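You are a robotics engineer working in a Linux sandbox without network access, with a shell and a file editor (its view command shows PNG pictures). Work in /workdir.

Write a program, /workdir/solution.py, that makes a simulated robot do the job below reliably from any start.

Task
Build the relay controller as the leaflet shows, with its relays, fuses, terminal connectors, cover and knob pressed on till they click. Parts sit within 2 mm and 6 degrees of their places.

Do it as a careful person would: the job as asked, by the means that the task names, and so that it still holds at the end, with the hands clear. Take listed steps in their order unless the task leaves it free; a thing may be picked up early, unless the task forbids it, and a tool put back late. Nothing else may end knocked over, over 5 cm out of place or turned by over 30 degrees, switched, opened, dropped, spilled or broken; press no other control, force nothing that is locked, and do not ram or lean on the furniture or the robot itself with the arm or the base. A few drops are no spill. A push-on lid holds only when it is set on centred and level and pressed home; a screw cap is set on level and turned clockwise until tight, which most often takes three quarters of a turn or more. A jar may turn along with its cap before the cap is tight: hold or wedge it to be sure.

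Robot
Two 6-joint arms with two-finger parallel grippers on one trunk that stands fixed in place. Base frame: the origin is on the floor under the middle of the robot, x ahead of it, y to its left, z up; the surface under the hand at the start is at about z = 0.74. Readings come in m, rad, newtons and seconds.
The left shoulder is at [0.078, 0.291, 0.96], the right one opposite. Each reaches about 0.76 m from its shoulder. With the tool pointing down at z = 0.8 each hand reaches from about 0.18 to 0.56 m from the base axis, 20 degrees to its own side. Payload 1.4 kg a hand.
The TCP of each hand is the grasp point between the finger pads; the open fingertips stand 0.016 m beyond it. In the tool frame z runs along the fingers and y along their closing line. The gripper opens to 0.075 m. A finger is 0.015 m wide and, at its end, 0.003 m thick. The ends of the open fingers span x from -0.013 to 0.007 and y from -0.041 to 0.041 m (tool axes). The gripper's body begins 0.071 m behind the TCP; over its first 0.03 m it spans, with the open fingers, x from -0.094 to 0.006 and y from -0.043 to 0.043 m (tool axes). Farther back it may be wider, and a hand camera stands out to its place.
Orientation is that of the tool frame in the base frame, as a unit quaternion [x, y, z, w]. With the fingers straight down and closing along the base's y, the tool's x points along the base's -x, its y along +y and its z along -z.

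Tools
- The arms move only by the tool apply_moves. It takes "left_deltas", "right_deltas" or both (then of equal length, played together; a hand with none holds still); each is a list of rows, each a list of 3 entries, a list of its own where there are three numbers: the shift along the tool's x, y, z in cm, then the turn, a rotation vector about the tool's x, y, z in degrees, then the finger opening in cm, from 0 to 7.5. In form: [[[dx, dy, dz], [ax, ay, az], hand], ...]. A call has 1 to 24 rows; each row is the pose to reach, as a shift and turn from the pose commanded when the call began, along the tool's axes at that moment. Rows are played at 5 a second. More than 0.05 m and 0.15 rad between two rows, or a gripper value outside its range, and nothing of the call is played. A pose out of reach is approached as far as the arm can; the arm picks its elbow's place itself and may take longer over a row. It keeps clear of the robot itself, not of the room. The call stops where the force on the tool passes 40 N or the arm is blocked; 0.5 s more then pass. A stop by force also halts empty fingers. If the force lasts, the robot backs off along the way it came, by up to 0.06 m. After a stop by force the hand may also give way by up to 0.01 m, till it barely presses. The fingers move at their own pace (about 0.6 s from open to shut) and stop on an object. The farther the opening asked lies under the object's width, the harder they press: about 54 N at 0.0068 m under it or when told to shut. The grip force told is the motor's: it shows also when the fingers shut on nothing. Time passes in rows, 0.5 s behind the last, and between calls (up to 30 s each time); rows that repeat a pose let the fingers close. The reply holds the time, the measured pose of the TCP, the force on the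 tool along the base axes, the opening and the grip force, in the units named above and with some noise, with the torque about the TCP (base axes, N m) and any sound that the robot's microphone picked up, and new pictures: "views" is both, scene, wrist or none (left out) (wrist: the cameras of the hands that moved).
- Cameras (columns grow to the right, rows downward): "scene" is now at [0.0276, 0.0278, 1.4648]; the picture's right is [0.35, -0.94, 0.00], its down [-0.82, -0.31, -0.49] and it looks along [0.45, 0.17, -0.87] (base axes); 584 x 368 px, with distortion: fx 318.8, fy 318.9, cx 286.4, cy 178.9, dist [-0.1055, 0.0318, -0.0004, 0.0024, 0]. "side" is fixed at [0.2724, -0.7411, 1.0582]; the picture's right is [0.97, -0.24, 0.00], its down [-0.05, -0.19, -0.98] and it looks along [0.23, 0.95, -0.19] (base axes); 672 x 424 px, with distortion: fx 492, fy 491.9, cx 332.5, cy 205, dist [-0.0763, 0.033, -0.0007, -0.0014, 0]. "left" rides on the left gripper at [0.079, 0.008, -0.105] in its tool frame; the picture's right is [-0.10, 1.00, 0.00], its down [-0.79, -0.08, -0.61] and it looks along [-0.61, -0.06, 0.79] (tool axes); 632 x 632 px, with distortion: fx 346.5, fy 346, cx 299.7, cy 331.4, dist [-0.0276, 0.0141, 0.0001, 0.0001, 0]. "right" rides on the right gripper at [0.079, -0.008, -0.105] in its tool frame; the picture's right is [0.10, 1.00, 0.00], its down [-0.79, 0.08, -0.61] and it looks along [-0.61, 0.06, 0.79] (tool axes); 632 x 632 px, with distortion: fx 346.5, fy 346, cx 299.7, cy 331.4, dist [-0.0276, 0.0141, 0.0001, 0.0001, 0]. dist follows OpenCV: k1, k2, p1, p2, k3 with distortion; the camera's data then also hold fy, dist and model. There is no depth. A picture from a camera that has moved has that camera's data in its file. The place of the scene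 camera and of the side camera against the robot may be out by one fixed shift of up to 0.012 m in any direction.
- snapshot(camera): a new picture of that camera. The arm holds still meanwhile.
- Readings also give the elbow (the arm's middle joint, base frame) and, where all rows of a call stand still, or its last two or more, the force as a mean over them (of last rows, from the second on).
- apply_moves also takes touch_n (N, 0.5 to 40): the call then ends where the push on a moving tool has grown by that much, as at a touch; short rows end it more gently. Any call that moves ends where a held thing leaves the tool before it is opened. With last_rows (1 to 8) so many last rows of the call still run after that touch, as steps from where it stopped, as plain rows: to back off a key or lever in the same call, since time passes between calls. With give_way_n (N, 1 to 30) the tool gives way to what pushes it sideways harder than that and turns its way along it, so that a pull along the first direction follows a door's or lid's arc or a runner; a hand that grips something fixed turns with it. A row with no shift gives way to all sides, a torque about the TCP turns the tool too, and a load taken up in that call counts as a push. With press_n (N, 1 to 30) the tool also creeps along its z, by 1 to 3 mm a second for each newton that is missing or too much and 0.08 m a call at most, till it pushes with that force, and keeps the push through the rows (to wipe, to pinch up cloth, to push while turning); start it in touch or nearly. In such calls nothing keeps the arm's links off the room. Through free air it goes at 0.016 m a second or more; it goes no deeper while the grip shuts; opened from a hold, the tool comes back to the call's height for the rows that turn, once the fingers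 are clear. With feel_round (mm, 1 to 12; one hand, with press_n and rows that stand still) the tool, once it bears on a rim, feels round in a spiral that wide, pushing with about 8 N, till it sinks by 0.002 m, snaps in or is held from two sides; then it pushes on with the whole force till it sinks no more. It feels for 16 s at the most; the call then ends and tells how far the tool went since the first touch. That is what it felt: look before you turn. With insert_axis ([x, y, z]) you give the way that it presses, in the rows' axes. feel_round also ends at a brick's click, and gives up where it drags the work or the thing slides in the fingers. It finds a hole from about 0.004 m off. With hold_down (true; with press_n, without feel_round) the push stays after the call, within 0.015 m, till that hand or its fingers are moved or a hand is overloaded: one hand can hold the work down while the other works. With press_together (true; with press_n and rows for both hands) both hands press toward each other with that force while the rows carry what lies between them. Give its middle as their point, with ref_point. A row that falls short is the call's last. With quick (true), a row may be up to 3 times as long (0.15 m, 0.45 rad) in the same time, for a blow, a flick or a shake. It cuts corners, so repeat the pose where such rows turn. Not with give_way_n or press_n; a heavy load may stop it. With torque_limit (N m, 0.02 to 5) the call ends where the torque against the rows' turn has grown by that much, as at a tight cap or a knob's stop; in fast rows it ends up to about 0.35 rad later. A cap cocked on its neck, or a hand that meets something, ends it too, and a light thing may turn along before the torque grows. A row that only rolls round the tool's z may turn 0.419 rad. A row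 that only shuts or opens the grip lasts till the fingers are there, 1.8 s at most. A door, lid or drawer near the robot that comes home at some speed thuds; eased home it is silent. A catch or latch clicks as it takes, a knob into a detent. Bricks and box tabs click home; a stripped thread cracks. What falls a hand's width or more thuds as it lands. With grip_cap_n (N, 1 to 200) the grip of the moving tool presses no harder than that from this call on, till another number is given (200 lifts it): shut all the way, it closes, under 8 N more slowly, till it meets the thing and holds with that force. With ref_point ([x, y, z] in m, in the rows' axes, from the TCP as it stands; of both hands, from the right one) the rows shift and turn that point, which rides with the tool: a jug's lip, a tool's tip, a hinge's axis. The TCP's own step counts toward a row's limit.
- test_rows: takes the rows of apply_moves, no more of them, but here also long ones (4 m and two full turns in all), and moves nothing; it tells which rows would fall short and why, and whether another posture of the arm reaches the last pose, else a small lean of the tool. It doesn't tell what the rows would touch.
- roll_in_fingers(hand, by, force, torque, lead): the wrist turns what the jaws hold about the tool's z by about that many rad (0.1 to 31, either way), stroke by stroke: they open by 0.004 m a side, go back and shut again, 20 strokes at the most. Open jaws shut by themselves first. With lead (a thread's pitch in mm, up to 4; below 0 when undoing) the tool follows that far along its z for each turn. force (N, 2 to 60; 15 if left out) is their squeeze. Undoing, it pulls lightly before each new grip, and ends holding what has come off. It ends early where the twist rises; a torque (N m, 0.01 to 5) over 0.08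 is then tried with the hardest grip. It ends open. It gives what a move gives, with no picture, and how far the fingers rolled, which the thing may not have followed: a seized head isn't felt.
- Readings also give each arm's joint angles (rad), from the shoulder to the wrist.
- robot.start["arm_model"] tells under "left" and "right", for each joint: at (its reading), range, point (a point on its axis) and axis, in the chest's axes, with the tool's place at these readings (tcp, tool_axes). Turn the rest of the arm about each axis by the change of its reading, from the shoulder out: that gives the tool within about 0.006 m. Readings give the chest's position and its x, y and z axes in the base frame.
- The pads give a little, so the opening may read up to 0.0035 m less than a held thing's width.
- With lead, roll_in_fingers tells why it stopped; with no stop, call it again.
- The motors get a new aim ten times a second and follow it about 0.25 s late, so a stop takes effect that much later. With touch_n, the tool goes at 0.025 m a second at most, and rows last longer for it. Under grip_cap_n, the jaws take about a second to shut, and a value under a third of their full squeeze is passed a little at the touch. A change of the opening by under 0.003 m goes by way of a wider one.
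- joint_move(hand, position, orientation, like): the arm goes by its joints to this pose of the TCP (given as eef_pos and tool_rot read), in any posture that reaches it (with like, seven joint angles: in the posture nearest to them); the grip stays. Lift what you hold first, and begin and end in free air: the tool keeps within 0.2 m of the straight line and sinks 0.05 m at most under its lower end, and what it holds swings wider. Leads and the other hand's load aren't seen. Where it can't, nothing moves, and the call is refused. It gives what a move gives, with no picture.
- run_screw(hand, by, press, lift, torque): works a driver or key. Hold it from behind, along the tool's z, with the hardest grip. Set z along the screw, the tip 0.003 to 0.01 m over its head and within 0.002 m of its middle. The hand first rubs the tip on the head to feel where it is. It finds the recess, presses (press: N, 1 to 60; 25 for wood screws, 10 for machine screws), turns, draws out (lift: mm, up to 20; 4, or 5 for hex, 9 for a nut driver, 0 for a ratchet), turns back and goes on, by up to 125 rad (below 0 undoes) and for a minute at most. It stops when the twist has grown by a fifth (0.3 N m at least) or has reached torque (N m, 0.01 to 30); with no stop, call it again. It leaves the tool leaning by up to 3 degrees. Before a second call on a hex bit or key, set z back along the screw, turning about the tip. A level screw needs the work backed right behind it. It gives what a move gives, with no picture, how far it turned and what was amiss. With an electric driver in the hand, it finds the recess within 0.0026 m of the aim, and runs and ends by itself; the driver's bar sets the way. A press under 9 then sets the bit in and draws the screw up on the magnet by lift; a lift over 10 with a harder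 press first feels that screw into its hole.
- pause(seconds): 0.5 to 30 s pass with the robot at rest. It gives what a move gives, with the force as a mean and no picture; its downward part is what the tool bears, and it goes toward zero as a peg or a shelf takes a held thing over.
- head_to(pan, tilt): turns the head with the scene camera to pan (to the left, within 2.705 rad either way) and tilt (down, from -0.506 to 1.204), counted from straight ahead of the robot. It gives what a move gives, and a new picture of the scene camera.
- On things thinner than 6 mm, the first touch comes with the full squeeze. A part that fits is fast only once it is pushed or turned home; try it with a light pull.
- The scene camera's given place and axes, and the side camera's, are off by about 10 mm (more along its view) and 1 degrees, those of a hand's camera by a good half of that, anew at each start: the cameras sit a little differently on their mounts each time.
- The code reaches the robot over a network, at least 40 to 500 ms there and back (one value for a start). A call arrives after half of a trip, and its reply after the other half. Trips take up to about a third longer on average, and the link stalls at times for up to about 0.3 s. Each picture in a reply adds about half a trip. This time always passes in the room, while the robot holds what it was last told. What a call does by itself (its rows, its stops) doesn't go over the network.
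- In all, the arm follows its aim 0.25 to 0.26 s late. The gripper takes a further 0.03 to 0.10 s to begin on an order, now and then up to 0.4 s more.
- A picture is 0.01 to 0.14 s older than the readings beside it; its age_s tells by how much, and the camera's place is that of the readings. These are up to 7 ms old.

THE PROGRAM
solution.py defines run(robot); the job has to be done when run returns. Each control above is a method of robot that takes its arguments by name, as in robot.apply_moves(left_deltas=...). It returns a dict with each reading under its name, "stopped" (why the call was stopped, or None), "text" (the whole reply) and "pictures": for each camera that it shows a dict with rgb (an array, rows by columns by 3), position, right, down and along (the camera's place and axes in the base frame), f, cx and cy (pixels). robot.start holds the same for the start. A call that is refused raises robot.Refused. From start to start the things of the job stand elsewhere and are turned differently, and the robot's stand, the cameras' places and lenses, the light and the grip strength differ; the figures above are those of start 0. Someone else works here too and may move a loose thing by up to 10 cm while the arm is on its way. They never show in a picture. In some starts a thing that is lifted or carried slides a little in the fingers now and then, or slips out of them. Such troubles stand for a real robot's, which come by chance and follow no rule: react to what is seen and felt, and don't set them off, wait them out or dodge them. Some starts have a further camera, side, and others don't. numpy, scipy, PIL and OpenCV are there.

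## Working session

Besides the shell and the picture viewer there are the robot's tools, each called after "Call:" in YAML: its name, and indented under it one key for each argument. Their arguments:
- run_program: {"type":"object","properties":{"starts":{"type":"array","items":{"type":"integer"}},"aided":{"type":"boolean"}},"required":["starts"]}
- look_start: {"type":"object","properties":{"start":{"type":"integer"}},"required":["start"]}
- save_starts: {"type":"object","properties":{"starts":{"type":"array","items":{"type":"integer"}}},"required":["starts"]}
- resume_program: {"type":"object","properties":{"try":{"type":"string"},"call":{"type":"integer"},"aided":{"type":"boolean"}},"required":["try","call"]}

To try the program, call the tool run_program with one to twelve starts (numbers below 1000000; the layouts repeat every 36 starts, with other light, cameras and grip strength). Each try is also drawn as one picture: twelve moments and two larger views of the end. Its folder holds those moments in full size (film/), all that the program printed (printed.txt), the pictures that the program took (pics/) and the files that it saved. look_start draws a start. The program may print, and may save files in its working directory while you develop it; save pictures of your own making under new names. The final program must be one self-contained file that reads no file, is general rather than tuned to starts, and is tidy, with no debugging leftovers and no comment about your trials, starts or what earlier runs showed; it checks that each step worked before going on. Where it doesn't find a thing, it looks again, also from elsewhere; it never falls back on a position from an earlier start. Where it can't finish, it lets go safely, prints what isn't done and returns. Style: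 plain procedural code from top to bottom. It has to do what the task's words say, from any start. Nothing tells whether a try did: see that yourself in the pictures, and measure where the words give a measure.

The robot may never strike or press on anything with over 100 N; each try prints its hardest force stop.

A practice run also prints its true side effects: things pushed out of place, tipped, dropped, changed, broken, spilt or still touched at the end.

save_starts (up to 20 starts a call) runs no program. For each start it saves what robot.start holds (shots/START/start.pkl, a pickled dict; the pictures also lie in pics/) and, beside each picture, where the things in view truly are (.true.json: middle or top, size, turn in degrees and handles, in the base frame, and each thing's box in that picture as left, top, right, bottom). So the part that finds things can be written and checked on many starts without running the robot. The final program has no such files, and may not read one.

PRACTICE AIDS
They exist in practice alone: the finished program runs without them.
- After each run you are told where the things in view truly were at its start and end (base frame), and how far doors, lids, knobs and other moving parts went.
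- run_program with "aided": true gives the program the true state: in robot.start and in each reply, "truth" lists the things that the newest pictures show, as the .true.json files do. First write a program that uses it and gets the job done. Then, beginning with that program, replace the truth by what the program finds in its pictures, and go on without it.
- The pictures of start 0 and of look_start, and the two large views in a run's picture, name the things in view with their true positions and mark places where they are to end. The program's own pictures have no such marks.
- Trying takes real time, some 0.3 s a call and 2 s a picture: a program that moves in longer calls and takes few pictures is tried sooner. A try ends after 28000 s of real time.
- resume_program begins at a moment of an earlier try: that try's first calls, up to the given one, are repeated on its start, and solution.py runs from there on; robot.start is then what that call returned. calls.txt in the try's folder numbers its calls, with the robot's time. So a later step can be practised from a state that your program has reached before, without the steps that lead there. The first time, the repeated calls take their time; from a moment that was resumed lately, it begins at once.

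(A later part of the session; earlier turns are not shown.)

```bash
cd /workdir; cat src/l_fit.py
```

```text
# ---------------------------------------------------------------- pressing parts home

# For each part: how far over its seat it may first touch, under what height it is pressed, under what height
# it stands safely in its guides, and the forces with which it is pressed.
FITS = {"board": (13, 3.5, 3.5, (14,)), "relay": (6, 5.25, 4.2, (17, 23, 28)), "fuse": (8, 7.1, 6.2, (18, 22)),
        "connector": (6.2, 3, 2, (15, 22)), "cover": (13, 4, 4, (18, 26)), "knob": (10.5, 7, 7, (15, 24))}
LEVEL_LANDING = ("relay", "fuse", "connector")   # these come to rest at a known height when they miss
# Where a part is slid to find its seat: mm across the line between the fingers, and along it.
SEARCH = [(0, 0), (0, 0), (0.8, 0.1), (-0.8, -0.1), (0.3, 0.6), (-0.3, -0.6), (2, 0), (-2, 0.2), (3, -0.2), (-3, 0)]


def find_housing(view, housing, others):
    """Fits the housing with all that is in it; true if it was made out."""
    firmness = slack(housing["pose"], UP, 4, 2, 2, 1)
    result = refit(view, housing["shape"], housing["pose"], firmness, view["screens"] + others, 2.5)
    made_out = result["share"] > 0.45 and result["found"] > 50
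    if made_out:
        housing["pose"] = result["pose"]
    return made_out


def misfit(seat, pose, shape):
    """How a part lies against its seat, in the housing's axes: its shift, its turn and its highest lift."""
    error = inv(shift(*seat[:3, 3])) @ pose @ inv(seat) @ shift(*seat[:3, 3])
    lift = (carry(pose, shape["corners"]) - carry(seat, shape["corners"]))[shape["corners"][:, 2] < 8.5, 2].max()
    return np.r_[error[:2, 3], 0], heading(error[:2, 0]), lift


def held_misfit(hand, housing, seat):
    """Looks how the load lies against its seat; None if the housing is not made out."""
    view, part = look(hand), arms[hand]["load"]
    if not find_housing(view, housing, [(part["shape"], view["tool"] @ inv(part["grip"]))]):
        return None
    result = fit(view, part["shape"], *in_fingers(view, part, 0.5), view["screens"] + bodies([housing]), (3, 2))
    pose = inv(housing["pose"]) @ result["pose"]
    lift, touch = misfit(seat, pose, part["shape"])[2], FITS[family(part["kind"])][0]
    ray = (inv(housing["pose"]) @ view["pose"])[:3, 3] - carry(pose, [(0, 0, 28)])[0]
    if family(part["kind"]) in LEVEL_LANDING and part.get("misjudged") is None and 2.5 < lift < touch + 2.5:
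        part["misjudged"] = touch - lift   # a camera tells distance less surely than direction
    return misfit(seat, shift(*ray / ray[2] * (part.get("misjudged") or 0)) @ pose, part["shape"])


def press(hand, housing, seat, aim, below):
    """Presses the load down; true if it clicks or sinks below some height over its seat."""
    part, clicks = arms[hand]["load"], link["clicks"]
    point = inv(part["grip"])[:3, 3]
    for force in FITS[family(part["kind"])][3]:
        if not bear(hand, aim, -force * UP, point, 6) or link["clicks"] > clicks:
            break
    bear(hand, aim, -8 * UP, point, 3)
    seen = None if link["clicks"] > clicks else held_misfit(hand, housing, seat)
    return link["clicks"] > clicks or (seen is not None and seen[2] < below)


def hover(hand, housing, seat):
    """Brings the load just over its seat, a large one exactly so; gives the tool's pose, or None if it was stopped."""
    part = arms[hand]["load"]
    pose = housing["pose"] @ shift(0, 0, FITS[family(part["kind"])][0] + 2) @ seat @ part["grip"]
    for heights in ((19, 9, 3, 0), (9, 3, 0), (9, 3, 0)):
        if not glide(hand, pose, heights):
            return None
        seen = held_misfit(hand, housing, seat) if part["kind"] in LARGE else None
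        if seen is None or not 0.7 < norm(seen[0]) < 8:
            break
        pose = shift(*(pose[:3, 3] - housing["pose"][:3, :3] @ seen[0])) @ turn(Z, -seen[1]) @ frame(pose[:3, :3], 0)
    return pose


def engage(hand, housing, seat):
    """Lands the load on its seat, slides it lightly till it enters and presses it down; true if it went in."""
    part, clicks = arms[hand]["load"], link["clicks"]
    touch, ready, safe, _ = FITS[family(part["kind"])]
    point, along, part["misjudged"] = inv(part["grip"])[:3, 3], (seat @ part["grip"])[:3, 1], None
    attitude, push = hover(hand, housing, seat), 0.6 if part["kind"] in LARGE else 1.4
    if attitude is None:
        return False
    land(hand, 3)
    before, wanted, unmoved = None, None, 0
    for step in SEARCH + [None]:
        seen = held_misfit(hand, housing, seat) if holds(hand) and link["clicks"] == clicks else None
        if seen is None or norm(seen[0]) > 8 or seen[2] > touch + 8:
            return link["clicks"] > clicks
        offset, yaw, lift = seen
        if before is not None:
            push = np.clip(push + np.clip((1 + (wanted - offset) @ unit(wanted - before)) / 6, -0.35, 0.3), 0.3, 2.4)
            unmoved = unmoved + 1 if norm(offset - before) < 0.3 and norm(offset) < 2 else 0
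        attitude = turn(Z, heading((tool(hand) @ inv(attitude))[:2, 0]) - yaw) @ attitude
        rest, before = unloaded(hand, attitude, point), None
        if (lift < ready and norm(offset) < 3.5) or unmoved == 3:
            if press(hand, housing, seat, shift(0, 0, -lift) @ rest, max(safe, lift - 0.7) if unmoved >= 3 else safe):
                return True
            rest = unloaded(hand, attitude, point)
        if step is not None:
            before, wanted = offset, step[0] * np.cross(along, UP) + step[1] * along
            way = housing["pose"][:3, :3] @ (wanted - offset)
            bear(hand, rest, -UP, point, 2)
            bear(hand, shift(*way) @ rest, push * unit(way) - UP, point, 6)
            bear(hand, shift(*(way - 3 * UP)) @ rest, -7 * UP, point, 3)
    return unmoved > 5   # only its guides hold a part so fast


def seated_lift(hand, housing, part, seat):
    """How far a part that was let go stands over its seat, or None if it is not seen there."""
    view, pose = look(hand), housing["pose"] @ seat
    find_housing(view, housing, [(part["shape"], pose)])
    pose = housing["pose"] @ seat
    firmness, others = slack(pose, UP, 0.5, 1, 4, 1.5), view["screens"] + bodies([housing])
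    results = [fit(view, part["shape"], shift(0, 0, lift) @ pose, firmness, others, (4, 3, 2)) for lift in (0, 3)]
    best = max(results, key=lambda result: result["share"])
    offset, _, lift = misfit(seat, inv(housing["pose"]) @ best["pose"], part["shape"])
    return lift if best["share"] > 0.35 and norm(offset) < 2 else None


def push_home(hand, housing, part, seat):
    """Presses on the top of a part with the shut fingertips till it clicks."""
    clicks = link["clicks"]
    top = seat @ shift(0, 0, HANDLES.get(part["kind"], part["shape"]["solids"][0])[0][:, 2].max() + 2)
    grips = top @ pointing(np.array([0, 180])) @ shift(*-FINGERTIP)
    grip = grips[efforts(hand, relief(), housing["pose"][None], grips, np.zeros(2, int))[0].argmin()]
    if not (travel(hand, housing["pose"] @ grip, 0) and glide(hand, housing["pose"] @ grip, (22,))):
        return
    find_housing(look(hand), housing, [(part["shape"], housing["pose"] @ seat)])
    glide(hand, housing["pose"] @ grip, (9, 3))
    if land(hand, 3):
        aim = shift(0, 0, -1) @ unloaded(hand, housing["pose"] @ grip, FINGERTIP)
        for force in (22, 27, 32):
            if not bear(hand, aim, -force * UP, FINGERTIP, 7) or link["clicks"] > clicks:
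                break
        relax(hand, FINGERTIP)
    lift_clear(hand)


def approach(hand, housing, seat):
    """Brings the load over its seat by way of a place where it and the housing show well; false if either is lost."""
    part = arms[hand]["load"]
    over = shift(0, 0, FITS[family(part["kind"])][0]) @ seat
    aside = np.array([-1, 1]) * (85 if part["kind"] in LARGE else 105)
    beside = housing["pose"] @ shift(0, aside - seat[1, 3], 48) @ seat
    beside = beside[np.argmin(radial(hand, beside[:, :3, 3])[1] + 1000 * (leeway(hand, beside @ part["grip"]) < 3))]
    if not carry_to(hand, beside):
        return False
    settle(hand, way_up(hand, beside @ part["grip"])[0], 3)
    view = look(hand)
    check_grip(hand, view, bodies([housing]), 3)
    found = find_housing(view, housing, [(part["shape"], view["tool"] @ inv(part["grip"]))])
    if not carry_to(hand, housing["pose"] @ over):
        return False
    glide(hand, housing["pose"] @ over @ part["grip"], (22,))
    if part["kind"] != "board":
        view = look(hand)
        found = find_housing(view, housing, [(part["shape"], view["tool"] @ inv(part["grip"]))])
    return found


def make_sure(hand, housing, part, seat, clicks):
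    """Lets a part go and, unless it has clicked, pushes it home; false if it has toppled. The board has no click."""
    let_go(hand, 10)
    for attempt in range(3):
        lift = seated_lift(hand, housing, part, seat)
        if link["clicks"] > clicks or (lift is not None and lift < 1.3 and (part["kind"] == "board" or attempt == 2)):
            housing["shape"] = joined(housing["shape"], part["shape"], seat)
            return True
        if attempt < 2:
            push_home(hand, housing, part, seat)
    if lift is not None or part["kind"] in LARGE:
        raise RuntimeError(f"the {part['kind']} does not go home")
    link["fallen"].append(part["kind"])
    return False


def insert(hand, housing, seat):
    """Fits the load on its seat and presses it home; false if it is loose again."""
    part, clicks, went_in = arms[hand]["load"], link["clicks"], False
    for _ in range(2):
        if went_in or not approach(hand, housing, seat):
            break
        went_in = engage(hand, housing, seat)
        relax(hand, inv(part["grip"])[:3, 3])
    went_in = went_in and make_sure(hand, housing, part, seat, clicks)
    housing["pose"] = levelled("housing", housing["pose"])
    set_aside_load(hand)
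    return went_in


# ---------------------------------------------------------------- the job

def clear_away(thing, site):
    """Moves a loose thing to a free place outside the work zone."""
    size = np.ptp(thing["shape"]["corners"], axis=0).max() / 2 + 20
    for _ in range(4):
        if not inspect(thing):
            return
        places = free_places(thing, relief(), [rest_of(thing["pose"])],
                             lambda spots: distance_to_zone(site, np.c_[spots, 0 * spots[:, 0]][:, None]) > size)
        move = plan(thing, places, norm(places[:, :2, 3] - (330, 250), axis=1) / 30, False) if len(places) else None
        if move is None or (take(thing, move) and transfer(move) and move["goal"] is not None):
            return


def in_the_way(site):
    return [thing for thing in things if thing["kind"] not in ("housing", "tray", "leaflet")
            and distance_to_zone(site, outskirts(thing)) == 0]


def place_housing():
    """Sets the housing where the building hand reaches all of it with ease."""
    for _ in range(8):
        housing = locate("housing")
        sites, costs = best_sites(housing)
        stays = site_costs(housing, housing["pose"][None])[0] < costs[0] + 20
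        blockers = in_the_way(housing["pose"] if stays else sites[0])
        if blockers:
            clear_away(blockers[0], housing["pose"] if stays else sites[0])
            continue
        free = [not in_the_way(site) for site in sites]
        move = None if stays else plan(housing, sites[free], costs[free], False)
        if move is None:
            return housing
        if take(housing, move):
            transfer(move)
    return locate("housing")


def mount(kind, seats, housing):
    """Brings a part of some kind to the housing, gripping it anew as often as needed, and fits it."""
    for _ in range(16):
        part = locate(kind)
        move = plan(part, housing["pose"] @ seats, np.zeros(len(seats)), True)
        if move is None:
            near = [other for other in things if other is not part and other["kind"] in (*PAINTS, "cover", "board")
                    and norm((outskirts(other) - middle_of(part))[:, :2], axis=1).min() < 60]
            for blocker in (in_the_way(housing["pose"]) + near)[:1]:
                clear_away(blocker, housing["pose"])
        elif take(part, move):
            if move["goal"] is None:
                transfer(move)
            elif insert(move["hand"], housing, seats[move["goal"]]):
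                return
            else:
                locate("housing")
    raise RuntimeError(f"the {kind} could not be fitted")


def withdraw():
    for hand in SIDE:
        set_aside_load(hand)
        park(hand)


def run(robot):
    begin(robot)
    to_do = [task for step in STEPS for task in step]
    try:
        get_ready()
        housing = place_housing()
        while to_do:
            mount(*to_do[0], housing)
            print("fitted:", to_do.pop(0)[0])
    except (RuntimeError, ValueError, robot.Refused) as trouble:
        print(f"stopped because {trouble}; not fitted:", ", ".join(kind for kind, _ in to_do))
    try:
        withdraw()
    except (RuntimeError, ValueError, robot.Refused) as trouble:
        print("the hands are not withdrawn because", trouble)
```

```bash
cd /workdir; cat src/j_world.py; cat dev/wrap.py; cat tools/why.py
```

```text
# ---------------------------------------------------------------- keeping track of what is on the table

def known(kind):
    return [thing for thing in things if thing["kind"] == kind]


def forget(thing):
    things[:] = [other for other in things if other is not thing]


def bodies(chosen):
    return [(thing["shape"], thing["pose"]) for thing in chosen]


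def roughly(kind, spot):
    """A small part of which only the place is known."""
    _, width, height = np.sort(SHAPES[kind]["high"] - SHAPES[kind]["low"])
    bulk = drum(0, [np.hypot(width, height) / 2 + 2] * 2, (0, height), PAINTS[kind], 10)
    return dict(kind=kind, shape=shape_of([bulk], 3), pose=shift(spot[0], spot[1], TABLE_Z), sure=False)


def square(size):
    return np.ones((size, size), np.uint8)


def covered(view, hiding, border):
    """The pixels behind some bodies, or within some pixels of them."""
    mask = np.zeros(tuple(view["size"][::-1]), np.uint8)
    for shape, pose in hiding:
        if carry(inv(view["pose"]) @ pose, shape["corners"])[:, 2].max() > 20:
            mask |= outline(view, shape["solids"], pose, np.zeros(2), view["size"])
    return cv2.dilate(mask, square(2 * border + 1)) > 0


def in_plain_sight(view, points, hidden):
    pixels = project(view, points)
    return (within(view, pixels, 4) & (sample(hidden.astype(np.float32), pixels) < 0.5)
            & (carry(inv(view["pose"]), points)[..., 2] > 20))


def table_map(view):
    """Notes the table's outline; gives a grid of spots and how far each lies within something standing there."""
    brown = cv2.morphologyEx((table_likeness(view["tint"]) > 0.2).astype(np.uint8), cv2.MORPH_OPEN, square(3))
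    _, regions, stats, _ = cv2.connectedComponentsWithStats(brown)
    rows, columns = np.nonzero(regions == 1 + stats[1:, cv2.CC_STAT_AREA].argmax())
    link["table"] = ConvexHull(ground(view, np.c_[columns, rows][::5], TABLE_Z)[:, :2]).equations
    xs, ys = np.arange(100.0, 1000, 6), np.arange(-600.0, 900, 6)
    spots = lattice(xs, ys, [TABLE_Z + 8]).reshape(len(xs), len(ys), 3)
    taken = cv2.medianBlur((sample(brown.astype(np.float32), project(view, spots)) < 0.5).astype(np.uint8), 5)
    return spots, 6 * cv2.distanceTransform(taken, cv2.DIST_L2, 3) * on_table(spots[:, :, None], 8)


def find_large(view, kind):
    """Seeks a large thing all over the table, next to the leaflet last; gives its fit, or None."""
    spots, depth = table_map(view)
    shape = known(kind)[0]["shape"] if known(kind) else SHAPES[kind]
    half, yaws = min(shape["high"][:2]), np.arange(0, 180 if kind in ("tray", "housing") else 360, 12)
    for shunned in ({*LARGE, "leaflet"} - {kind}, {*LARGE} - {kind}):
        others = covered(view, bodies(thing for thing in things if thing["kind"] in shunned), 0)
        chosen = (depth > 0.6 * half) & (depth < 1.3 * half + 20) & in_plain_sight(view, spots, others)
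        x, y, _ = spots[::2, ::2][chosen[::2, ::2]].T
        if len(x):
            result = best_fit(view, shape,
                              lying_flat(kind, x[:, None], y[:, None], yaws).reshape(-1, 4, 4), True, 25, 12)
            if result["share"] > 0.5 and slant(result["pose"][:3, 2], UP) < 10:
                return result
    return None


def find_leaflet(view):
    """Marks the ground under and behind the standing leaflet as out of bounds."""
    spots, depth = table_map(view)
    large = covered(view, bodies(thing for thing in things if thing["kind"] in LARGE), 8)
    core = (depth > 26) & in_plain_sight(view, spots, large)
    count, regions, stats, _ = cv2.connectedComponentsWithStats(core.astype(np.uint8))
    if count > 1:
        region = (regions == 1 + stats[1:, cv2.CC_STAT_AREA].argmax()).astype(np.uint8)
        corners = cv2.convexHull(spots[cv2.dilate(region, square(9)) * depth > 0][:, :2].astype(np.float32))[:, 0]
        things[:] = [thing for thing in things if thing["kind"] != "leaflet"]
        solid = np.array([(x, y, z) for x, y in corners.astype(float) for z in (0, 240)]), WHITE, True
        things.append(dict(kind="leaflet", shape=shape_of([solid], 3), pose=shift(0, 0, TABLE_Z)))


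def table_top(view):
    """The pixels that lie well within the table's outline, and those too far off for a hand's camera."""
    spots = ground(view, np.stack(np.meshgrid(*(np.arange(1.5, size, 4) for size in view["size"])), -1), TABLE_Z)
    far = norm(spots - view["pose"][:3, 3], axis=-1) > (520 if view["hand"] else np.inf)
    return [cv2.resize(mask.astype(np.uint8), tuple(view["size"])) > 0
            for mask in (on_table(spots[:, :, None], 7), far)]


def blobs(view):
    """Kind, pixel and place of each patch of colour that may be a loose small part, and the hidden pixels."""
    border, opened, least_girth = (9, 3, 8) if view["hand"] else (2, 1, 5)
    labels, (table, far), found = view["labels"], table_top(view), []
    large = bodies(thing for thing in things if thing["kind"] not in (*PAINTS, "tray"))
    hidden = covered(view, large, border) | covered(view, view["screens"], 24) | far
    neutral = (((labels >= NEUTRAL) | (view["image"].max(-1) < 52))
               & ~covered(view, bodies(known("tray")), border) & table)
    for index, kind in enumerate(list(PAINTS)[:NEUTRAL] + [None]):
        mask = ((labels == index if kind else neutral) & ~hidden).astype(np.uint8)
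        mask = cv2.morphologyEx(mask, cv2.MORPH_OPEN, square(max(opened, 2 * (kind is None))))
        mask = cv2.morphologyEx(mask, cv2.MORPH_CLOSE, square(border | 1))
        _, regions, stats, centres = cv2.connectedComponentsWithStats(mask)
        spots = ground(view, centres[1:], TABLE_Z + 25)
        spots = np.where(over_tray(spots)[:, None], spots, ground(view, centres[1:], TABLE_Z + 12))
        scales = carry(inv(view["pose"]), spots)[:, 2] / view["focal"][0]
        areas = stats[1:, cv2.CC_STAT_AREA] * scales ** 2
        least_area, inset = (130, -4) if kind else (180, 8)
        for k in np.nonzero((areas > least_area) & (areas < 3500) & on_table(spots[:, None], inset))[0]:
            region = (regions == k + 1).astype(np.uint8)
            if (2 * cv2.distanceTransform(region, cv2.DIST_L2, 3).max() - 1) * scales[k] > least_girth:
                shade = kind or ("knob" if np.median(view["image"][region > 0]) < 65 else "grey connector")
                found.append(dict(kind=shade, pixel=centres[k + 1], spot=spots[k], area=areas[k]))
            neutral &= cv2.dilate(region, square(border + 3 | 1)) == 0
    near = 17 if view["hand"] else 26
    distinct = [blob for blob in found if not any(
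        other["area"] > 1.8 * blob["area"] and norm(other["spot"] - blob["spot"]) < near for other in found)]
    return distinct, hidden


def follow_large(view, thing):
    """Brings the pose of a large thing up to date, if enough of it is in the picture."""
    points, _, beside = top_colours(thing["shape"])
    points = carry(thing["pose"], points[~beside])
    shown = in_plain_sight(view, points, covered(view, view["screens"], 5))
    if shown.mean() < 0.25:
        return False
    bare = (sample(table_likeness(view["tint"]), project(view, points[shown])) > 0.3).mean()
    firmness, reaches = slack(thing["pose"], UP, 5, 3, 3, 1), (8, 5, 3, 2) if view["hand"] else (3, 2)
    result = fit(view, thing["shape"], thing["pose"], firmness, view["screens"], reaches)
    if result["share"] < 0.55 and (shown.mean() > 0.6 or bare > 0.2):
        result = sight(view, thing, 105 if bare > 0.2 else 21)
    if result["share"] >= 0.55:
        thing["pose"] = levelled(thing["kind"], result["pose"])
    return result["share"] >= 0.55


def notice(view):
    """Brings what is known up to date with a picture; gives the things seen, small ones with their pixel."""
    seen = [thing for thing in things if thing["kind"] in LARGE and follow_large(view, thing)]
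    found, hidden = blobs(view)
    unseen = [thing for thing in things if thing["kind"] in PAINTS]
    for blob in sorted(found, key=lambda blob: -blob["area"]):
        distances = [norm((middle_of(thing) - blob["spot"])[:2]) + 99 * (thing["kind"] != blob["kind"])
                     for thing in unseen]
        if min(distances, default=99) < 25:
            thing = unseen.pop(int(np.argmin(distances)))
            if not thing["sure"] or min(distances) > 12:
                thing.update(roughly(blob["kind"], blob["spot"]))
        else:
            thing = roughly(blob["kind"], blob["spot"])
            things.append(thing)
        thing["pixel"] = blob["pixel"]
        seen.append(thing)
    for thing in unseen:
        if in_plain_sight(view, middle_of(thing) + lattice([-7, 7], [-7, 7], [0]), hidden).all():
            forget(thing)
    return seen


def examine(view, thing):
    """Tells from a near picture just how a small part lies; true if it is such a part."""
    near = [other for other in things if other is not thing and (other.get("sure") or other["kind"] in LARGE)
            and norm((outskirts(other) - middle_of(thing))[:, :2], axis=1).min() < 60]
    floor = TABLE_Z + relief(*(other for other in things if other["kind"] in PAINTS))[0].take(cells(middle_of(thing)))
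    best = identify(view, thing["kind"], thing["pixel"], floor, view["screens"] + bodies(near))[0]
    if best["share"] > 0.4:
        attitude, rest = best["pose"], rest_of(best["pose"])
        thing.update(shape=SHAPES[thing["kind"]], pose=attitude)
        if slant(attitude[2, :3], rest[2, :3]) < 11:
            attitude = turn(Z, heading((attitude @ inv(rest))[:2, 0])) @ rest
        thing.update(pose=resting(thing["shape"], attitude, middle_of(thing), floor), sure=True)
    return best["share"] > 0.4


def standing_out(view, kind, background):
    """The pixels that look more like a small part of some kind than like the bodies that are expected there."""
    seen, pixels = view["tint"], np.stack(np.meshgrid(*map(np.arange, view["size"])), -1).reshape(-1, 2)
    expected = tint(lit(*render(view["pose"], background, rays(view, pixels))[1:3])).reshape(seen.shape)
    usual = np.min([norm(seen - np.roll(expected, by, (0, 1)), axis=-1) for by in lattice([-3, 0, 3], [-3, 0, 3])], 0)
    own = np.min([norm(seen - shade, axis=-1) for shade in shades(PAINTS[kind])], 0)
    same_hue = np.minimum(view["labels"], NEUTRAL) == min(list(PAINTS).index(kind), NEUTRAL)
    return same_hue & (own + 0.05 < usual) & ~covered(view, view["screens"], 5)


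def sunk(view, shape, pose, heights):
    """A part's pose, moved along the line of sight till it rests on what is under it."""
    ray = pose[:3, 3] - view["pose"][:3, 3]
    poses = shift(*np.outer(ray / ray[2], np.arange(25, -25, -0.5))) @ pose
    points = carry(poses, shape["points"])
    return poses[((points[..., 2] < TABLE_Z + heights.take(cells(points))).mean(1) > 0.015).argmax()]


def find_on(view, carrier, kind):
    """A small part of some kind that lies on or in a large thing, or None."""
    shape, small = SHAPES[kind], [thing for thing in things if thing["kind"] in PAINTS]
    background = view["screens"] + bodies(thing for thing in things if thing["kind"] in LARGE)
    odd, heights = standing_out(view, kind, background), cv2.erode(relief(*small)[0], square(3))
    marked = dict(view, labels=np.where(odd, list(PAINTS).index(kind), -1))
    mass = cv2.GaussianBlur(odd.astype(np.float32), (0, 0), 8) * covered(view, bodies([carrier]), 10)
    for _ in range(4):
        _, peak, _, pixel = cv2.minMaxLoc(mass)
        if peak < 0.3:
            break
        cv2.circle(mass, pixel, 30, 0, -1)
        pixel, levels = np.array(pixel, float), np.arange(60)
        under = heights.take(cells(ground(view, pixel, TABLE_Z + 9 + levels[:, None])))
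        pose = identify(marked, kind, pixel, TABLE_Z + levels[under >= levels].max(), background)[0]["pose"]
        pose = sunk(view, shape, pose, heights)
        result = fit(view, shape, pose, slack(pose, UP, 3, 6, 1, 6), background)
        if result["share"] > 0.47:
            return dict(kind=kind, shape=shape, pose=sunk(view, shape, result["pose"], heights), sure=True)
    return None
"""Development wrapper: logs what dev/main.py does, keeps fits for overlays and states for resuming."""
import os
os.environ['OMP_NUM_THREADS']=os.environ['OPENBLAS_NUM_THREADS']='1'
import sys,pickle,time,traceback,copy
sys.path[:0]=['/workdir/dev','/workdir/tools']
import numpy as np,cv2
cv2.setNumThreads(1)
import main as M
from main import *
np.set_printoptions(precision=1,suppress=True,linewidth=200)
S=dict(n=0,depth=0,log=None,fits=None,shapes={},truth=None,views=0)
def log(*a):
    S['log'].write(f"{S['n']:4d} {link['reply']['clock'] if 'reply' in link else 0:6.1f} "+'  '*S['depth']+' '.join(map(str,a))+'\n');S['log'].flush()
def P(T):
    T=np.asarray(T);r=rest_of(T);k=[i for i in range(6) if np.allclose(RESTS[i],r)][0]
    return f"({T[0,3]:.1f},{T[1,3]:.1f},{T[2,3]:.1f} y{heading((T@inv(r))[:2,0]):.1f}"+(f" rest{k}" if k else '')+(f" t{slant(T[2,:3],r[2,:3]):.1f}" if slant(T[2,:3],r[2,:3])>.05 else '')+")"
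def name(shape):
    for k,s in SHAPES.items():
        if s is shape: return k
    return 'unit' if len(shape['solids'])>20 else f"shape{len(shape['solids'])}"
def short(v):
        if 'kind' in v and 'pose' in v: return f"<{v['kind']} {P(v['pose'])}>"
        if 'image' in v: return f"view{v.get('n')}"
        if 'solids' in v: return name(v)
        if 'share' in v: return f"share {v['share']:.2f} "+(P(v['pose']) if 'pose' in v else '')
        if 'grip' in v and 'target' in v: return f"[{v['hand']} w{v['width']} grip{untwist(inv(DOWN)@v['grip'])[3:]}@{v['grip'][:3,3]} ->{P(v['target'])} cost 0 goal {v['goal']} margins {v['margins']}]"
        return 'dict'
    if isinstance(v,np.ndarray):
        return P(v) if v.shape==(4,4) else str(v) if v.size<=12 else f'array{v.shape}'
    if isinstance(v,(list,tuple)): return '['+' '.join(short(x) for x in v)+']' if len(v)<7 else f'list{len(v)}'
    if isinstance(v,float): return f'{v:.2f}'
    return str(v)
class Proxy:
    def __init__(s,r): s._r=r;s.start=r.start;s.Refused=r.Refused
    def __getattr__(s,k):
        f=getattr(s._r,k)
        def call(**kw):
            h=[x[:-7] for x in kw if x.endswith('_deltas')]
            load=h and arms[h[0]]['load']
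            if load and S.get('drop') and load['kind'] in PAINTS and len(kw[h[0]+'_deltas'])>=15 and not load.get('dropped') and S['drop'](load):
                load['dropped']=True;rows=kw[h[0]+'_deltas'];j=int(S['rng'].integers(6,len(rows)-2))
                rows=rows[:j]+[[a,b,min(7.5,opening(h[0])/10+2)] for a,b,_ in rows[j:j+2]]
                call(**{h[0]+'_deltas':rows});r=call(**{h[0]+'_deltas':[[[0,0,0],[0,0,0],0]]*4})
                log('!! DROPTEST',load['kind'],np.array(r[h[0]+'_eef_pos'])*1000);return dict(r,stopped='dropped')
            S['n']+=1
            try: r=f(**kw)
            except s.Refused as e: log('REFUSED',k,e);raise
            h=[x[:-7] for x in kw if x.endswith('_deltas')]
            odd={a:b for a,b in r.items() if b and (a in('stopped','heard') or 'reach' in a)}
            if h:
                F=np.array(r[h[0]+'_force'])
                S['calls'].write(f"{S['n']} {r['clock']:.1f} {h[0]} rows {len(kw[h[0]+'_deltas'])} F{F} gap {r[h[0]+'_finger_gap']*1000:.1f} pos {np.array(r[h[0]+'_eef_pos'])*1000} {odd or ''}\n");S['calls'].flush()
            if odd: log('!!',odd,np.array(r[h[0]+'_force']) if h else '')
            if r.get('truth') and r.get('pictures'): S['truth']=r['truth']
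            return r
        return call
def traced(n,enter=False,args=True,extra=None):
    f=getattr(M,n)
    def g(*a,**k):
        t=time.process_time();txt=' '.join(short(x) for x in a) if args is True else ' '.join(short(a[i]) for i in args if i<len(a))
        if enter: log(n,txt);S['depth']+=1
        try: r=f(*a,**k)
        finally: S['depth']-=enter
        dt=time.process_time()-t
        log(('=' if enter else n+' '+txt+' ->'),short(r),extra(r,*a) if extra else '',f'[{dt:.1f}s]' if dt>1.5 and not enter else '')
        return r
    setattr(M,n,g)
def keep(tag,view,shape,pose,share):
    if id(shape) not in S['shapes']: S['shapes'][id(shape)]=shape;pickle.dump(('shape',id(shape),shape),S['fits'])
    pickle.dump(('fit',view['n'],tag,id(shape),pose,share),S['fits']);S['fits'].flush()
def numbered(n):
    f=getattr(M,n)
    def g(*a):
        v=f(*a);v['n']=S['n']
        pickle.dump(('view',S['n'],{k:x for k,x in v.items() if k not in('image','tint','labels','screens')},opening(v['hand']) if v['hand'] else 0,S['truth']),S['fits']);S['fits'].flush();S['truth']=None
        return v
    setattr(M,n,g)
def kept(n,shape_at=1):
    f=getattr(M,n)
    def g(*a,**k):
        S['inside']=S.get('inside',0)+1
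        try: r=f(*a,**k)
        finally: S['inside']-=1
        b=r[0] if isinstance(r,list) else r;sh=a[shape_at];sh=SHAPES[sh] if isinstance(sh,str) else sh
        if not S['inside']:
            keep(n,a[0],sh,b['pose'],b['share'])
            log(' ',n,f"view{a[0]['n']}",name(sh),short(b),untwist(inv(a[2])@b['pose']) if n in('fit','refit') else [f"{x['merit']:.2f}" for x in r[:3]] if isinstance(r,list) else '')
        return r
    setattr(M,n,g)
def checkpoint(n):
    f=getattr(M,n)
    def g(*a):
        pickle.dump((arms,things,{k:v for k,v in link.items() if k not in('robot','reply')},S['done'],{id(s):k for k,s in SHAPES.items()},[id(t['shape']) for t in things]),open(f"state{S['n']}.pkl",'wb'))
        log('CHECKPOINT',S['n']);r=f(*a);S['done']+=n=='mount'
        return r
    setattr(M,n,g)
def setup():
    S.update(log=open('log.txt','w'),calls=open('moves.txt','w'),fits=open('fits.pkl','wb'),done=0)
    numbered('look');numbered('overview')
    for n in('fit','refit','best_fit','identify'): kept(n)
    for n,a in TRACE_ENTER.items():
        if hasattr(M,n): traced(n,True,a)
    for n,a in TRACE.items():
        if hasattr(M,n): traced(n,False,a)
    traced('solve_calibration',False,(),lambda r,*a:' '.join(f"{h} {arms[h]['offset']} {untwist(inv(arms[h]['stated eye'])@arms[h]['eye'])}" for h in SIDE)+f" head {untwist(link['head'])}")
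    traced('notice',False,(0,),lambda r,*a:'| '+', '.join(f"{t['kind'][:8]}{'' if t.get('sure',1) else '?'}({middle_of(t)[0]:.0f},{middle_of(t)[1]:.0f})" for t in things) if not a[0]['hand'] else '')
    checkpoint('mount');checkpoint('place_housing')
TRACE_ENTER=dict(retrieve=True,lift_off=True,work_loose=(),touch_tray=(),make_sure=(),get_ready=(),approach=(),press=(),hover=(),place_housing=(),mount=(0,),locate=True,inspect=True,take=(0,),set_down=True,insert=(0,),engage=(0,),push_home=(0,),clear_away=(0,),withdraw=())
TRACE=dict(find_on=(0,),plan=(0,),held_misfit=(),seated_lift=(),lost=True,let_go=(),find_fingers=True,yellow_end=(),best_sites=())
def run(robot,resume=None,then=None,drop=None):
    setup();S.update(drop=drop,rng=np.random.default_rng(int(abs(robot.start['left_eef_pos'][0])*1e4)));robot=Proxy(robot)
    if resume:
        folder,n=resume;S['n']=n;a,t,l,done,names,ids=pickle.load(open(f'/workdir/runs/{folder}/state{n}.pkl','rb'))
        for x,i in zip(t,ids):
            if i in names: x['shape']=SHAPES[names[i]]
        def begin(robot):
            arms.update(a);things[:]=t;link.update(l,robot=robot,reply=robot.pause(seconds=0.5))
        M.begin=begin;M.get_ready=lambda:None;S['done']=done
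        if done or resume_placed(folder,n):
            M.place_housing=lambda:known('housing')[0];M.STEPS[:]=[[x for s in M.STEPS for x in s][done:]]
    try:
        if then: M.begin(robot);then(robot)
        else: M.run(robot)
    except Exception: log(traceback.format_exc());print(traceback.format_exc()[-700:])
    log('END cpu',round(time.process_time()));print('calls',S['n'],'clock',link['reply']['clock'],'cpu',round(time.process_time()))
def resume_placed(folder,n):
    L=open(f'/workdir/runs/{folder}/log.txt').read().split('\n');i=max(k for k,l in enumerate(L) if l.endswith(f'CHECKPOINT {n}'));return 'mount' in L[i+1]
import sys,pickle; sys.path[:0]=['/workdir/dev','/workdir/tools']
import main as M
from main import *
np.set_printoptions(precision=1,suppress=True,linewidth=200)
def restore(run,n):
    a,t,l,done,names,ids=pickle.load(open(f'/workdir/runs/{run}/state{n}.pkl','rb'))
    for x,i in zip(t,ids):
        if i in names: x['shape']=SHAPES[names[i]]
    arms.update(a);things[:]=t;link.update(l)
def parts(hand,T):
    q = inverse(hand, T) - arms[hand]["offset"]
    beyond = np.abs(carry(T, [(-32, 0, -23), (-44, 0, -120), (53, 0, -211), (88, 0, -115)])) - (130, 380, 950)
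    ft = (norm(np.maximum(beyond, 0), axis=-1) - (93, 111, 27, 52))
    return np.c_[np.minimum(q - LOWEST, HIGHEST - q),ft/2,71 + 0.2 * q[..., 2] - q[..., 3], 148 + q[..., 1] - q[..., 2]]
def why(t):
    lay=relief(t)
    G=grips_at_rest(t['kind'],rest_of(t['pose']),True);g=np.array([x[0] for x in G]);w=np.array([x[1] for x in G]);T=t['pose']@g
    for h in SIDE:
        P=np.minimum(parts(h,T),parts(h,shift(0,0,25)@T));lw=P.min(1);r=np.array([room(lay,T[i:i+1],gripper_points(w[i]))[0] for i in range(len(T))])
        print(h,'offset',arms[h]['offset'],'ok leeway',(lw>.5).sum(),'with room',((lw>.5)&(r>0)).sum())
        for i in [i for i in np.argsort(-lw) if r[i]>0][:3]: print('   w',w[i],'room',r[i],'z',T[i,:3,2].round(2)*100,'x',T[i,:3,0].round(2)*100,P[i])
```

```bash
cd /workdir; ls runs | tail -8; python tools/lg.py 048_start287 95 200 | cut -c1-220 | head -90
```

```text
047_start49
047_start50
048_start257
048_start287
048_start52
048_start53
048_start54
048_start55
 .75(0.1,3.2,-1°,z10.7) .48(0.8,-0.6,-1°,z5.1) .77(-0.3,-0.4,z1.4) PRE105 .81(-0.3,-0.3,z0.6) .69 lift=0.24
#112 225s mount relay: ir.78 ir.88 ig.01 [l29 via 335,660,746 y150 rest1] TAK115 .00 .00 ✗122 ir.74 ✗124 ir.89 ir.73 [NOPLAN] CLEAR_AWAY <RELAY (513.6,-11.0,740.0 Y65.1)>@126 ir.68 [l14] TAK128 .56 SET136 .44 ir.93 ig.75
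#189 375s mount relay: ir.72 ir.75 [NOPLAN] ir.71 [NOPLAN] ir.75 [NOPLAN] ir.71 [NOPLAN] ir.75 [NOPLAN]
```

```bash
cd /workdir; grep -n "" runs/048_start287/log.txt | sed -n '/CHECKPOINT 112/,/CHECKPOINT 189/p' | cut -c1-230 | head -70; sed -n '/CHECKPOINT 189/,$p' runs/048_start287/log.txt | cut -c1-230 | head -24; sed -n '/^112 /,/^13[0-9] /p' runs/048_start287/moves.txt | cut -c1-150 | head; awk '$1>=112 && $1<=130' runs/048_start287/moves.txt | cut -c1-150
```

```text
129: 112  225.0 CHECKPOINT 112
130: 112  225.0 mount relay
131: 112  225.0   locate relay
132: 112  225.0     inspect <relay (488.7,88.2,740.0 y0.0)> 0
133: 115  232.2         fit view115 tray share 0.91 (373.2,13.6,742.1 y92.4 t0.4) [-4.9 -2.7  2.1 -0.3  0.3  0.5]
134: 115  232.2       notice view115 -> list7  
135: 115  232.2         identify view115 relay share 0.78 (478.7,93.5,746.5 y-28.9 rest1 t1.0) ['10.02', '9.82', '9.05']
136: 115  232.2         identify view115 red fuse share 0.88 (516.0,106.0,741.8 y-156.4 rest2 t1.4) ['9.99', '9.99', '9.18']
137: 115  232.2         identify view115 grey connector share 0.01 (406.9,107.5,753.0 y52.3 t0.1) ['11.09', '11.04', '10.99']
138: 115  232.2     = True  
139: 115  232.2   = <relay (478.7,93.5,746.9 y-28.9 rest1)>  
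140: 115  232.2   plan <relay (478.7,93.5,746.9 y-28.9 rest1)> -> [left w29 grip[  -0. -122.   -0.]@[-11.    0.   14.7] ->(335.4,660.5,746.9 y150.0 rest1) cost 0 goal None margins [ 3 10]]  
141: 115  232.2   take <relay (478.7,93.5,746.9 y-28.9 rest1)>
142: 119  242.2       refit view119 relay share 0.00 (478.7,93.5,746.9 y-28.9 rest1) [ 0.  0.  0. -0.  0.  0.]
143: 122  245.2       refit view122 relay share 0.00 (478.7,93.5,746.9 y-28.9 rest1) [ 0.  0.  0. -0.  0.  0.]
144: 122  245.2   = False  
145: 122  245.2   locate relay
146: 122  245.2     inspect <relay (478.7,93.5,746.9 y-28.9 rest1)> 1
147: 124  248.6       notice view124 -> [<relay (517.4,-13.7,740.0 y0.0)> <yellow fuse (526.1,209.0,740.0 y0.0)> <red fuse (516.0,106.0,744.4 y-156.4 rest2)> <orange connector (460.0,205.9,740.0 y0.0)> <relay (531.8,35.8,740.0 y0.
148: 124  248.6         identify view124 relay share 0.74 (528.8,42.6,745.9 y-26.8 rest1 t1.4) ['8.92', '8.66', '8.21']
149: 124  248.6     = False  
150: 124  248.6     inspect <relay (528.8,42.6,746.9 y-26.8 rest1)> 0
151: 126  251.5       notice view126 -> [<relay (519.7,-10.9,740.0 y0.0)> <yellow fuse (524.9,203.7,740.0 y0.0)> <red fuse (516.0,106.0,744.4 y-156.4 rest2)> <relay (531.6,33.4,740.0 y0.0)>]  
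152: 126  251.5         identify view126 relay share 0.89 (514.0,-11.3,741.1 y65.1 t1.9) ['9.54', '8.85', '8.75']
153: 126  251.5         identify view126 relay share 0.73 (530.5,43.4,745.8 y-26.5 rest1 t1.4) ['8.63', '8.32', '7.56']
154: 126  251.5     = True  
155: 126  251.5   = <relay (530.5,43.4,746.9 y-26.5 rest1)>  
156: 126  251.5   plan <relay (530.5,43.4,746.9 y-26.5 rest1)> -> None  [3.3s]
157: 126  251.5   clear_away <relay (513.6,-11.0,740.0 y65.1)>
158: 126  251.5     inspect <relay (513.6,-11.0,740.0 y65.1)>
159: 128  259.0       notice view128 -> [<relay (516.8,-197.1,740.0 y0.0)> <knob (422.5,-154.1,740.0 y0.0)> <relay (513.6,-11.0,740.0 y65.1)> <grey connector (411.4,-68.7,740.0 y0.0)>]  
160: 128  259.0         identify view128 relay share 0.68 (515.3,-11.8,741.3 y65.1 t1.8) ['10.23', '10.06', '9.71']
161: 128  259.0     = True  
162: 128  259.0     plan <relay (514.9,-11.4,740.0 y65.1)> -> [left w14 grip[ 35.2 -35.2  84.9]@[-0.   5.4 37.5] ->(391.0,178.0,740.0 y120.0) cost 0 goal 244 margins [ 6 10]]  
163: 128  259.0     take <relay (514.9,-11.4,740.0 y65.1)>
164: 132  267.8         refit view132 relay share 0.56 (512.5,-11.4,742.0 y65.0 t0.3) [-1.1  2.2  2.  -0.   0.3 -0.1]
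165: 136  276.1     = True  
166: 136  276.1     set_down left (391.0,178.0,740.0 y120.0) 10
167: 139  283.0         refit view139 relay share 0.44 (392.1,175.8,768.3 y120.3 t2.7) [-0.2  1.9 -1.  -1.4  0.3 -0.3]
168: 146  296.5       let_go  -> <relay (394.6,176.6,740.4 y119.8 t0.7)>  
169: 146  296.5     = True  
170: 146  296.5   = None  
171: 146  296.5   locate relay
172: 146  296.5     inspect <relay (391.0,178.0,740.0 y120.0)> 0
173: 149  301.2         fit view149 tray share 0.96 (374.0,15.3,741.4 y92.3 t0.6) [ 1.7 -0.9  1.4  0.2  0.6 -0. ]
174: 149  301.2       notice view149 -> [<tray (374.0,15.3,740.0 y92.3)> <relay (391.0,178.0,740.0 y120.0)> <green connector (331.0,193.6,740.0 y0.0)> <red fuse (520.2,121.7,740.0 y0.0)>]  
175: 149  301.2         identify view149 relay share 0.93 (396.4,174.4,738.1 y119.5 t1.1) ['10.17', '9.50', '9.33']
176: 149  301.2         identify view149 green connector share 0.75 (329.9,194.5,737.9 y-106.4 t0.3) ['11.40', '11.27', '10.16']
177: 149  301.2     = True  
178: 149  301.2   = <relay (396.3,174.7,740.0 y119.5)>  
179: 149  301.2   plan <relay (396.3,174.7,740.0 y119.5)> -> [left w29 grip[  0.   0. 180.]@[ 0.7  0.  38.8] ->(382.6,472.6,751.6 y-72.5) cost 0 goal 0 margins [10 10]]  
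180: 149  301.2   take <relay (396.3,174.7,740.0 y119.5)>
181: 153  311.2       refit view153 relay share 0.83 (395.2,174.2,737.3 y119.8 t0.2) [ 0.1  1.3 -2.7  0.1  0.2  0.3]
182: 157  320.0   = True  
183: 157  320.0   insert left
184: 157  320.0     approach 
185: 161  328.7         refit view161 relay share 0.76 (283.6,441.3,822.4 y-72.4 t1.9) [-0.2  0.6  0.9  1.2  1.5  0.2]
186: 161  328.7         refit view161 unit share 0.73 (402.5,410.1,737.9 y-72.6 t0.4) [-0.5  0.2 -2.1 -0.   0.4 -0.1]
187: 164  334.4         refit view164 unit share 0.80 (402.6,409.2,738.0 y-72.7 t0.5) [ 0.9 -0.2  0.1  0.5 -0.1 -0.1]
188: 164  334.4     = True  
189: 164  334.4     engage left
190: 164  334.4       hover 
191: 168  342.4       = (382.4,473.4,797.2 y-72.9 rest5 t1.1)  
192: 171  345.5         refit view171 unit share 0.78 (402.3,409.7,738.0 y-72.6 t0.5) [-0.6 -0.2  0.  -0.3  0.2  0.1]
193: 171  345.5         fit view171 relay share 0.78 (384.0,471.0,755.1 y-73.2 t0.5) [ 0.7 -0.1  0.9  0.  -0.2 -0.2]
194: 171  345.5       held_misfit  -> [[2.5 0.9 0. ] -0.64 6.00]  
195: 175  351.8         refit view175 unit share 0.81 (401.6,411.1,736.6 y-72.5 t0.6) [-1.6 -0.2 -1.4 -0.7 -0.2  0.1]
196: 175  351.8         fit view175 relay share 0.81 (382.0,473.7,752.9 y-72.7 t0.5) [ 1.  -0.   1.2  0.  -0.7 -0.2]
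197: 175  351.8       held_misfit  -> [[ 1. -0.  0.] -0.19 5.69]  
198: 179  358.0         refit view179 unit share 0.81 (401.5,412.4,736.3 y-72.5 t0.7) [-1.3  0.3 -0.3 -0.1 -0.  -0. ]
 189  375.2 CHECKPOINT 189
 189  375.2 mount relay
 189  375.2   locate relay
 189  375.2     inspect <relay (530.5,43.4,746.9 y-26.5 rest1)> 0
 192  381.9       notice view192 -> [<yellow fuse (525.2,204.2,740.0 y0.0)> <red fuse (522.7,110.5,740.0 y0.0)> <relay (532.2,33.9,740.0 y0.0)>]  
 192  381.9         identify view192 red fuse share 0.72 (514.7,108.4,743.3 y23.9 rest1 t0.6) ['9.79', '9.79', '9.14']
 192  381.9         identify view192 relay share 0.75 (530.2,43.7,745.8 y-26.5 rest1 t1.4) ['8.80', '8.44', '7.69']
 192  381.9     = True  
 192  381.9   = <relay (530.2,43.7,746.9 y-26.5 rest1)>  
 192  381.9   plan <relay (530.2,43.7,746.9 y-26.5 rest1)> -> None  [3.7s]
 192  381.9   locate relay
 192  381.9     inspect <relay (530.2,43.7,746.9 y-26.5 rest1)> 0
 194  388.8       notice view194 -> [<yellow fuse (525.1,203.2,740.0 y0.0)> <red fuse (514.7,108.4,744.4 y23.9 rest1)> <relay (531.8,33.2,740.0 y0.0)>]  
 194  388.8         identify view194 relay share 0.71 (530.0,43.1,746.1 y-26.5 rest1 t1.3) ['8.74', '8.41', '7.65']
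 194  388.8     = True  
 194  388.8   = <relay (530.0,43.1,746.9 y-26.5 rest1)>  
 194  388.8   plan <relay (530.0,43.1,746.9 y-26.5 rest1)> -> None  [3.9s]
 194  388.8   locate relay
 194  388.8     inspect <relay (530.0,43.1,746.9 y-26.5 rest1)> 0
 196  395.5       notice view196 -> [<red fuse (514.7,108.4,744.4 y23.9 rest1)> <yellow fuse (524.9,201.4,740.0 y0.0)> <relay (531.5,32.6,740.0 y0.0)>]  
 196  395.5         identify view196 relay share 0.75 (529.6,42.7,745.8 y-26.5 rest1 t1.3) ['8.80', '8.46', '7.72']
 196  395.5     = True  
 196  395.5   = <relay (529.5,42.7,746.9 y-26.5 rest1)>  
 196  395.5   plan <relay (529.5,42.7,746.9 y-26.5 rest1)> -> None  [3.7s]
113 227.3 left rows 4 F[ 0.6 -0.7 -0.2] gap 44.4 pos [413.5 400.8 840.6] 
114 232.2 left rows 21 F[ 0.4 -0.2 -0.1] gap 75.3 pos [467.1  84.3 846.6] 
116 236.7 left rows 5 F[-0.7  1.2 -0.1] gap 41.0 pos [493.5  66.9 843.1] 
117 239.4 left rows 10 F[-0.9  0.   1.3] gap 41.0 pos [494.4  61.9 807.2] 
118 242.2 left rows 10 F[0.7 1.  0.4] gap 41.0 pos [493.1  63.3 789.3] 
120 244.1 left rows 3 F[ 0.1  0.4 -0.4] gap 41.0 pos [491.2  66.2 834.9] 
121 245.2 left rows 2 F[ 0.4 -0.8 -1. ] gap 41.0 pos [492.6  66.6 841. ] 
123 248.6 left rows 10 F[-0.9  1.1  1.5] gap 74.9 pos [471.   60.2 849.7] 
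125 251.5 left rows 6 F[-0.8  1.7  0.9] gap 74.9 pos [498.    4.5 843.8] 
127 259.0 left rows 11 F[ 1.4 -0.6 -1.4] gap 74.9 pos [476.4  -7.4 838. ] 
129 262.2 left rows 6 F[-1.1  0.9  0.5] gap 31.6 pos [506.1 -30.7 847.3] 
130 265.0 left rows 10 F[-0.2  0.2 -0.4] gap 31.6 pos [504.8 -34.  830.8] 
```

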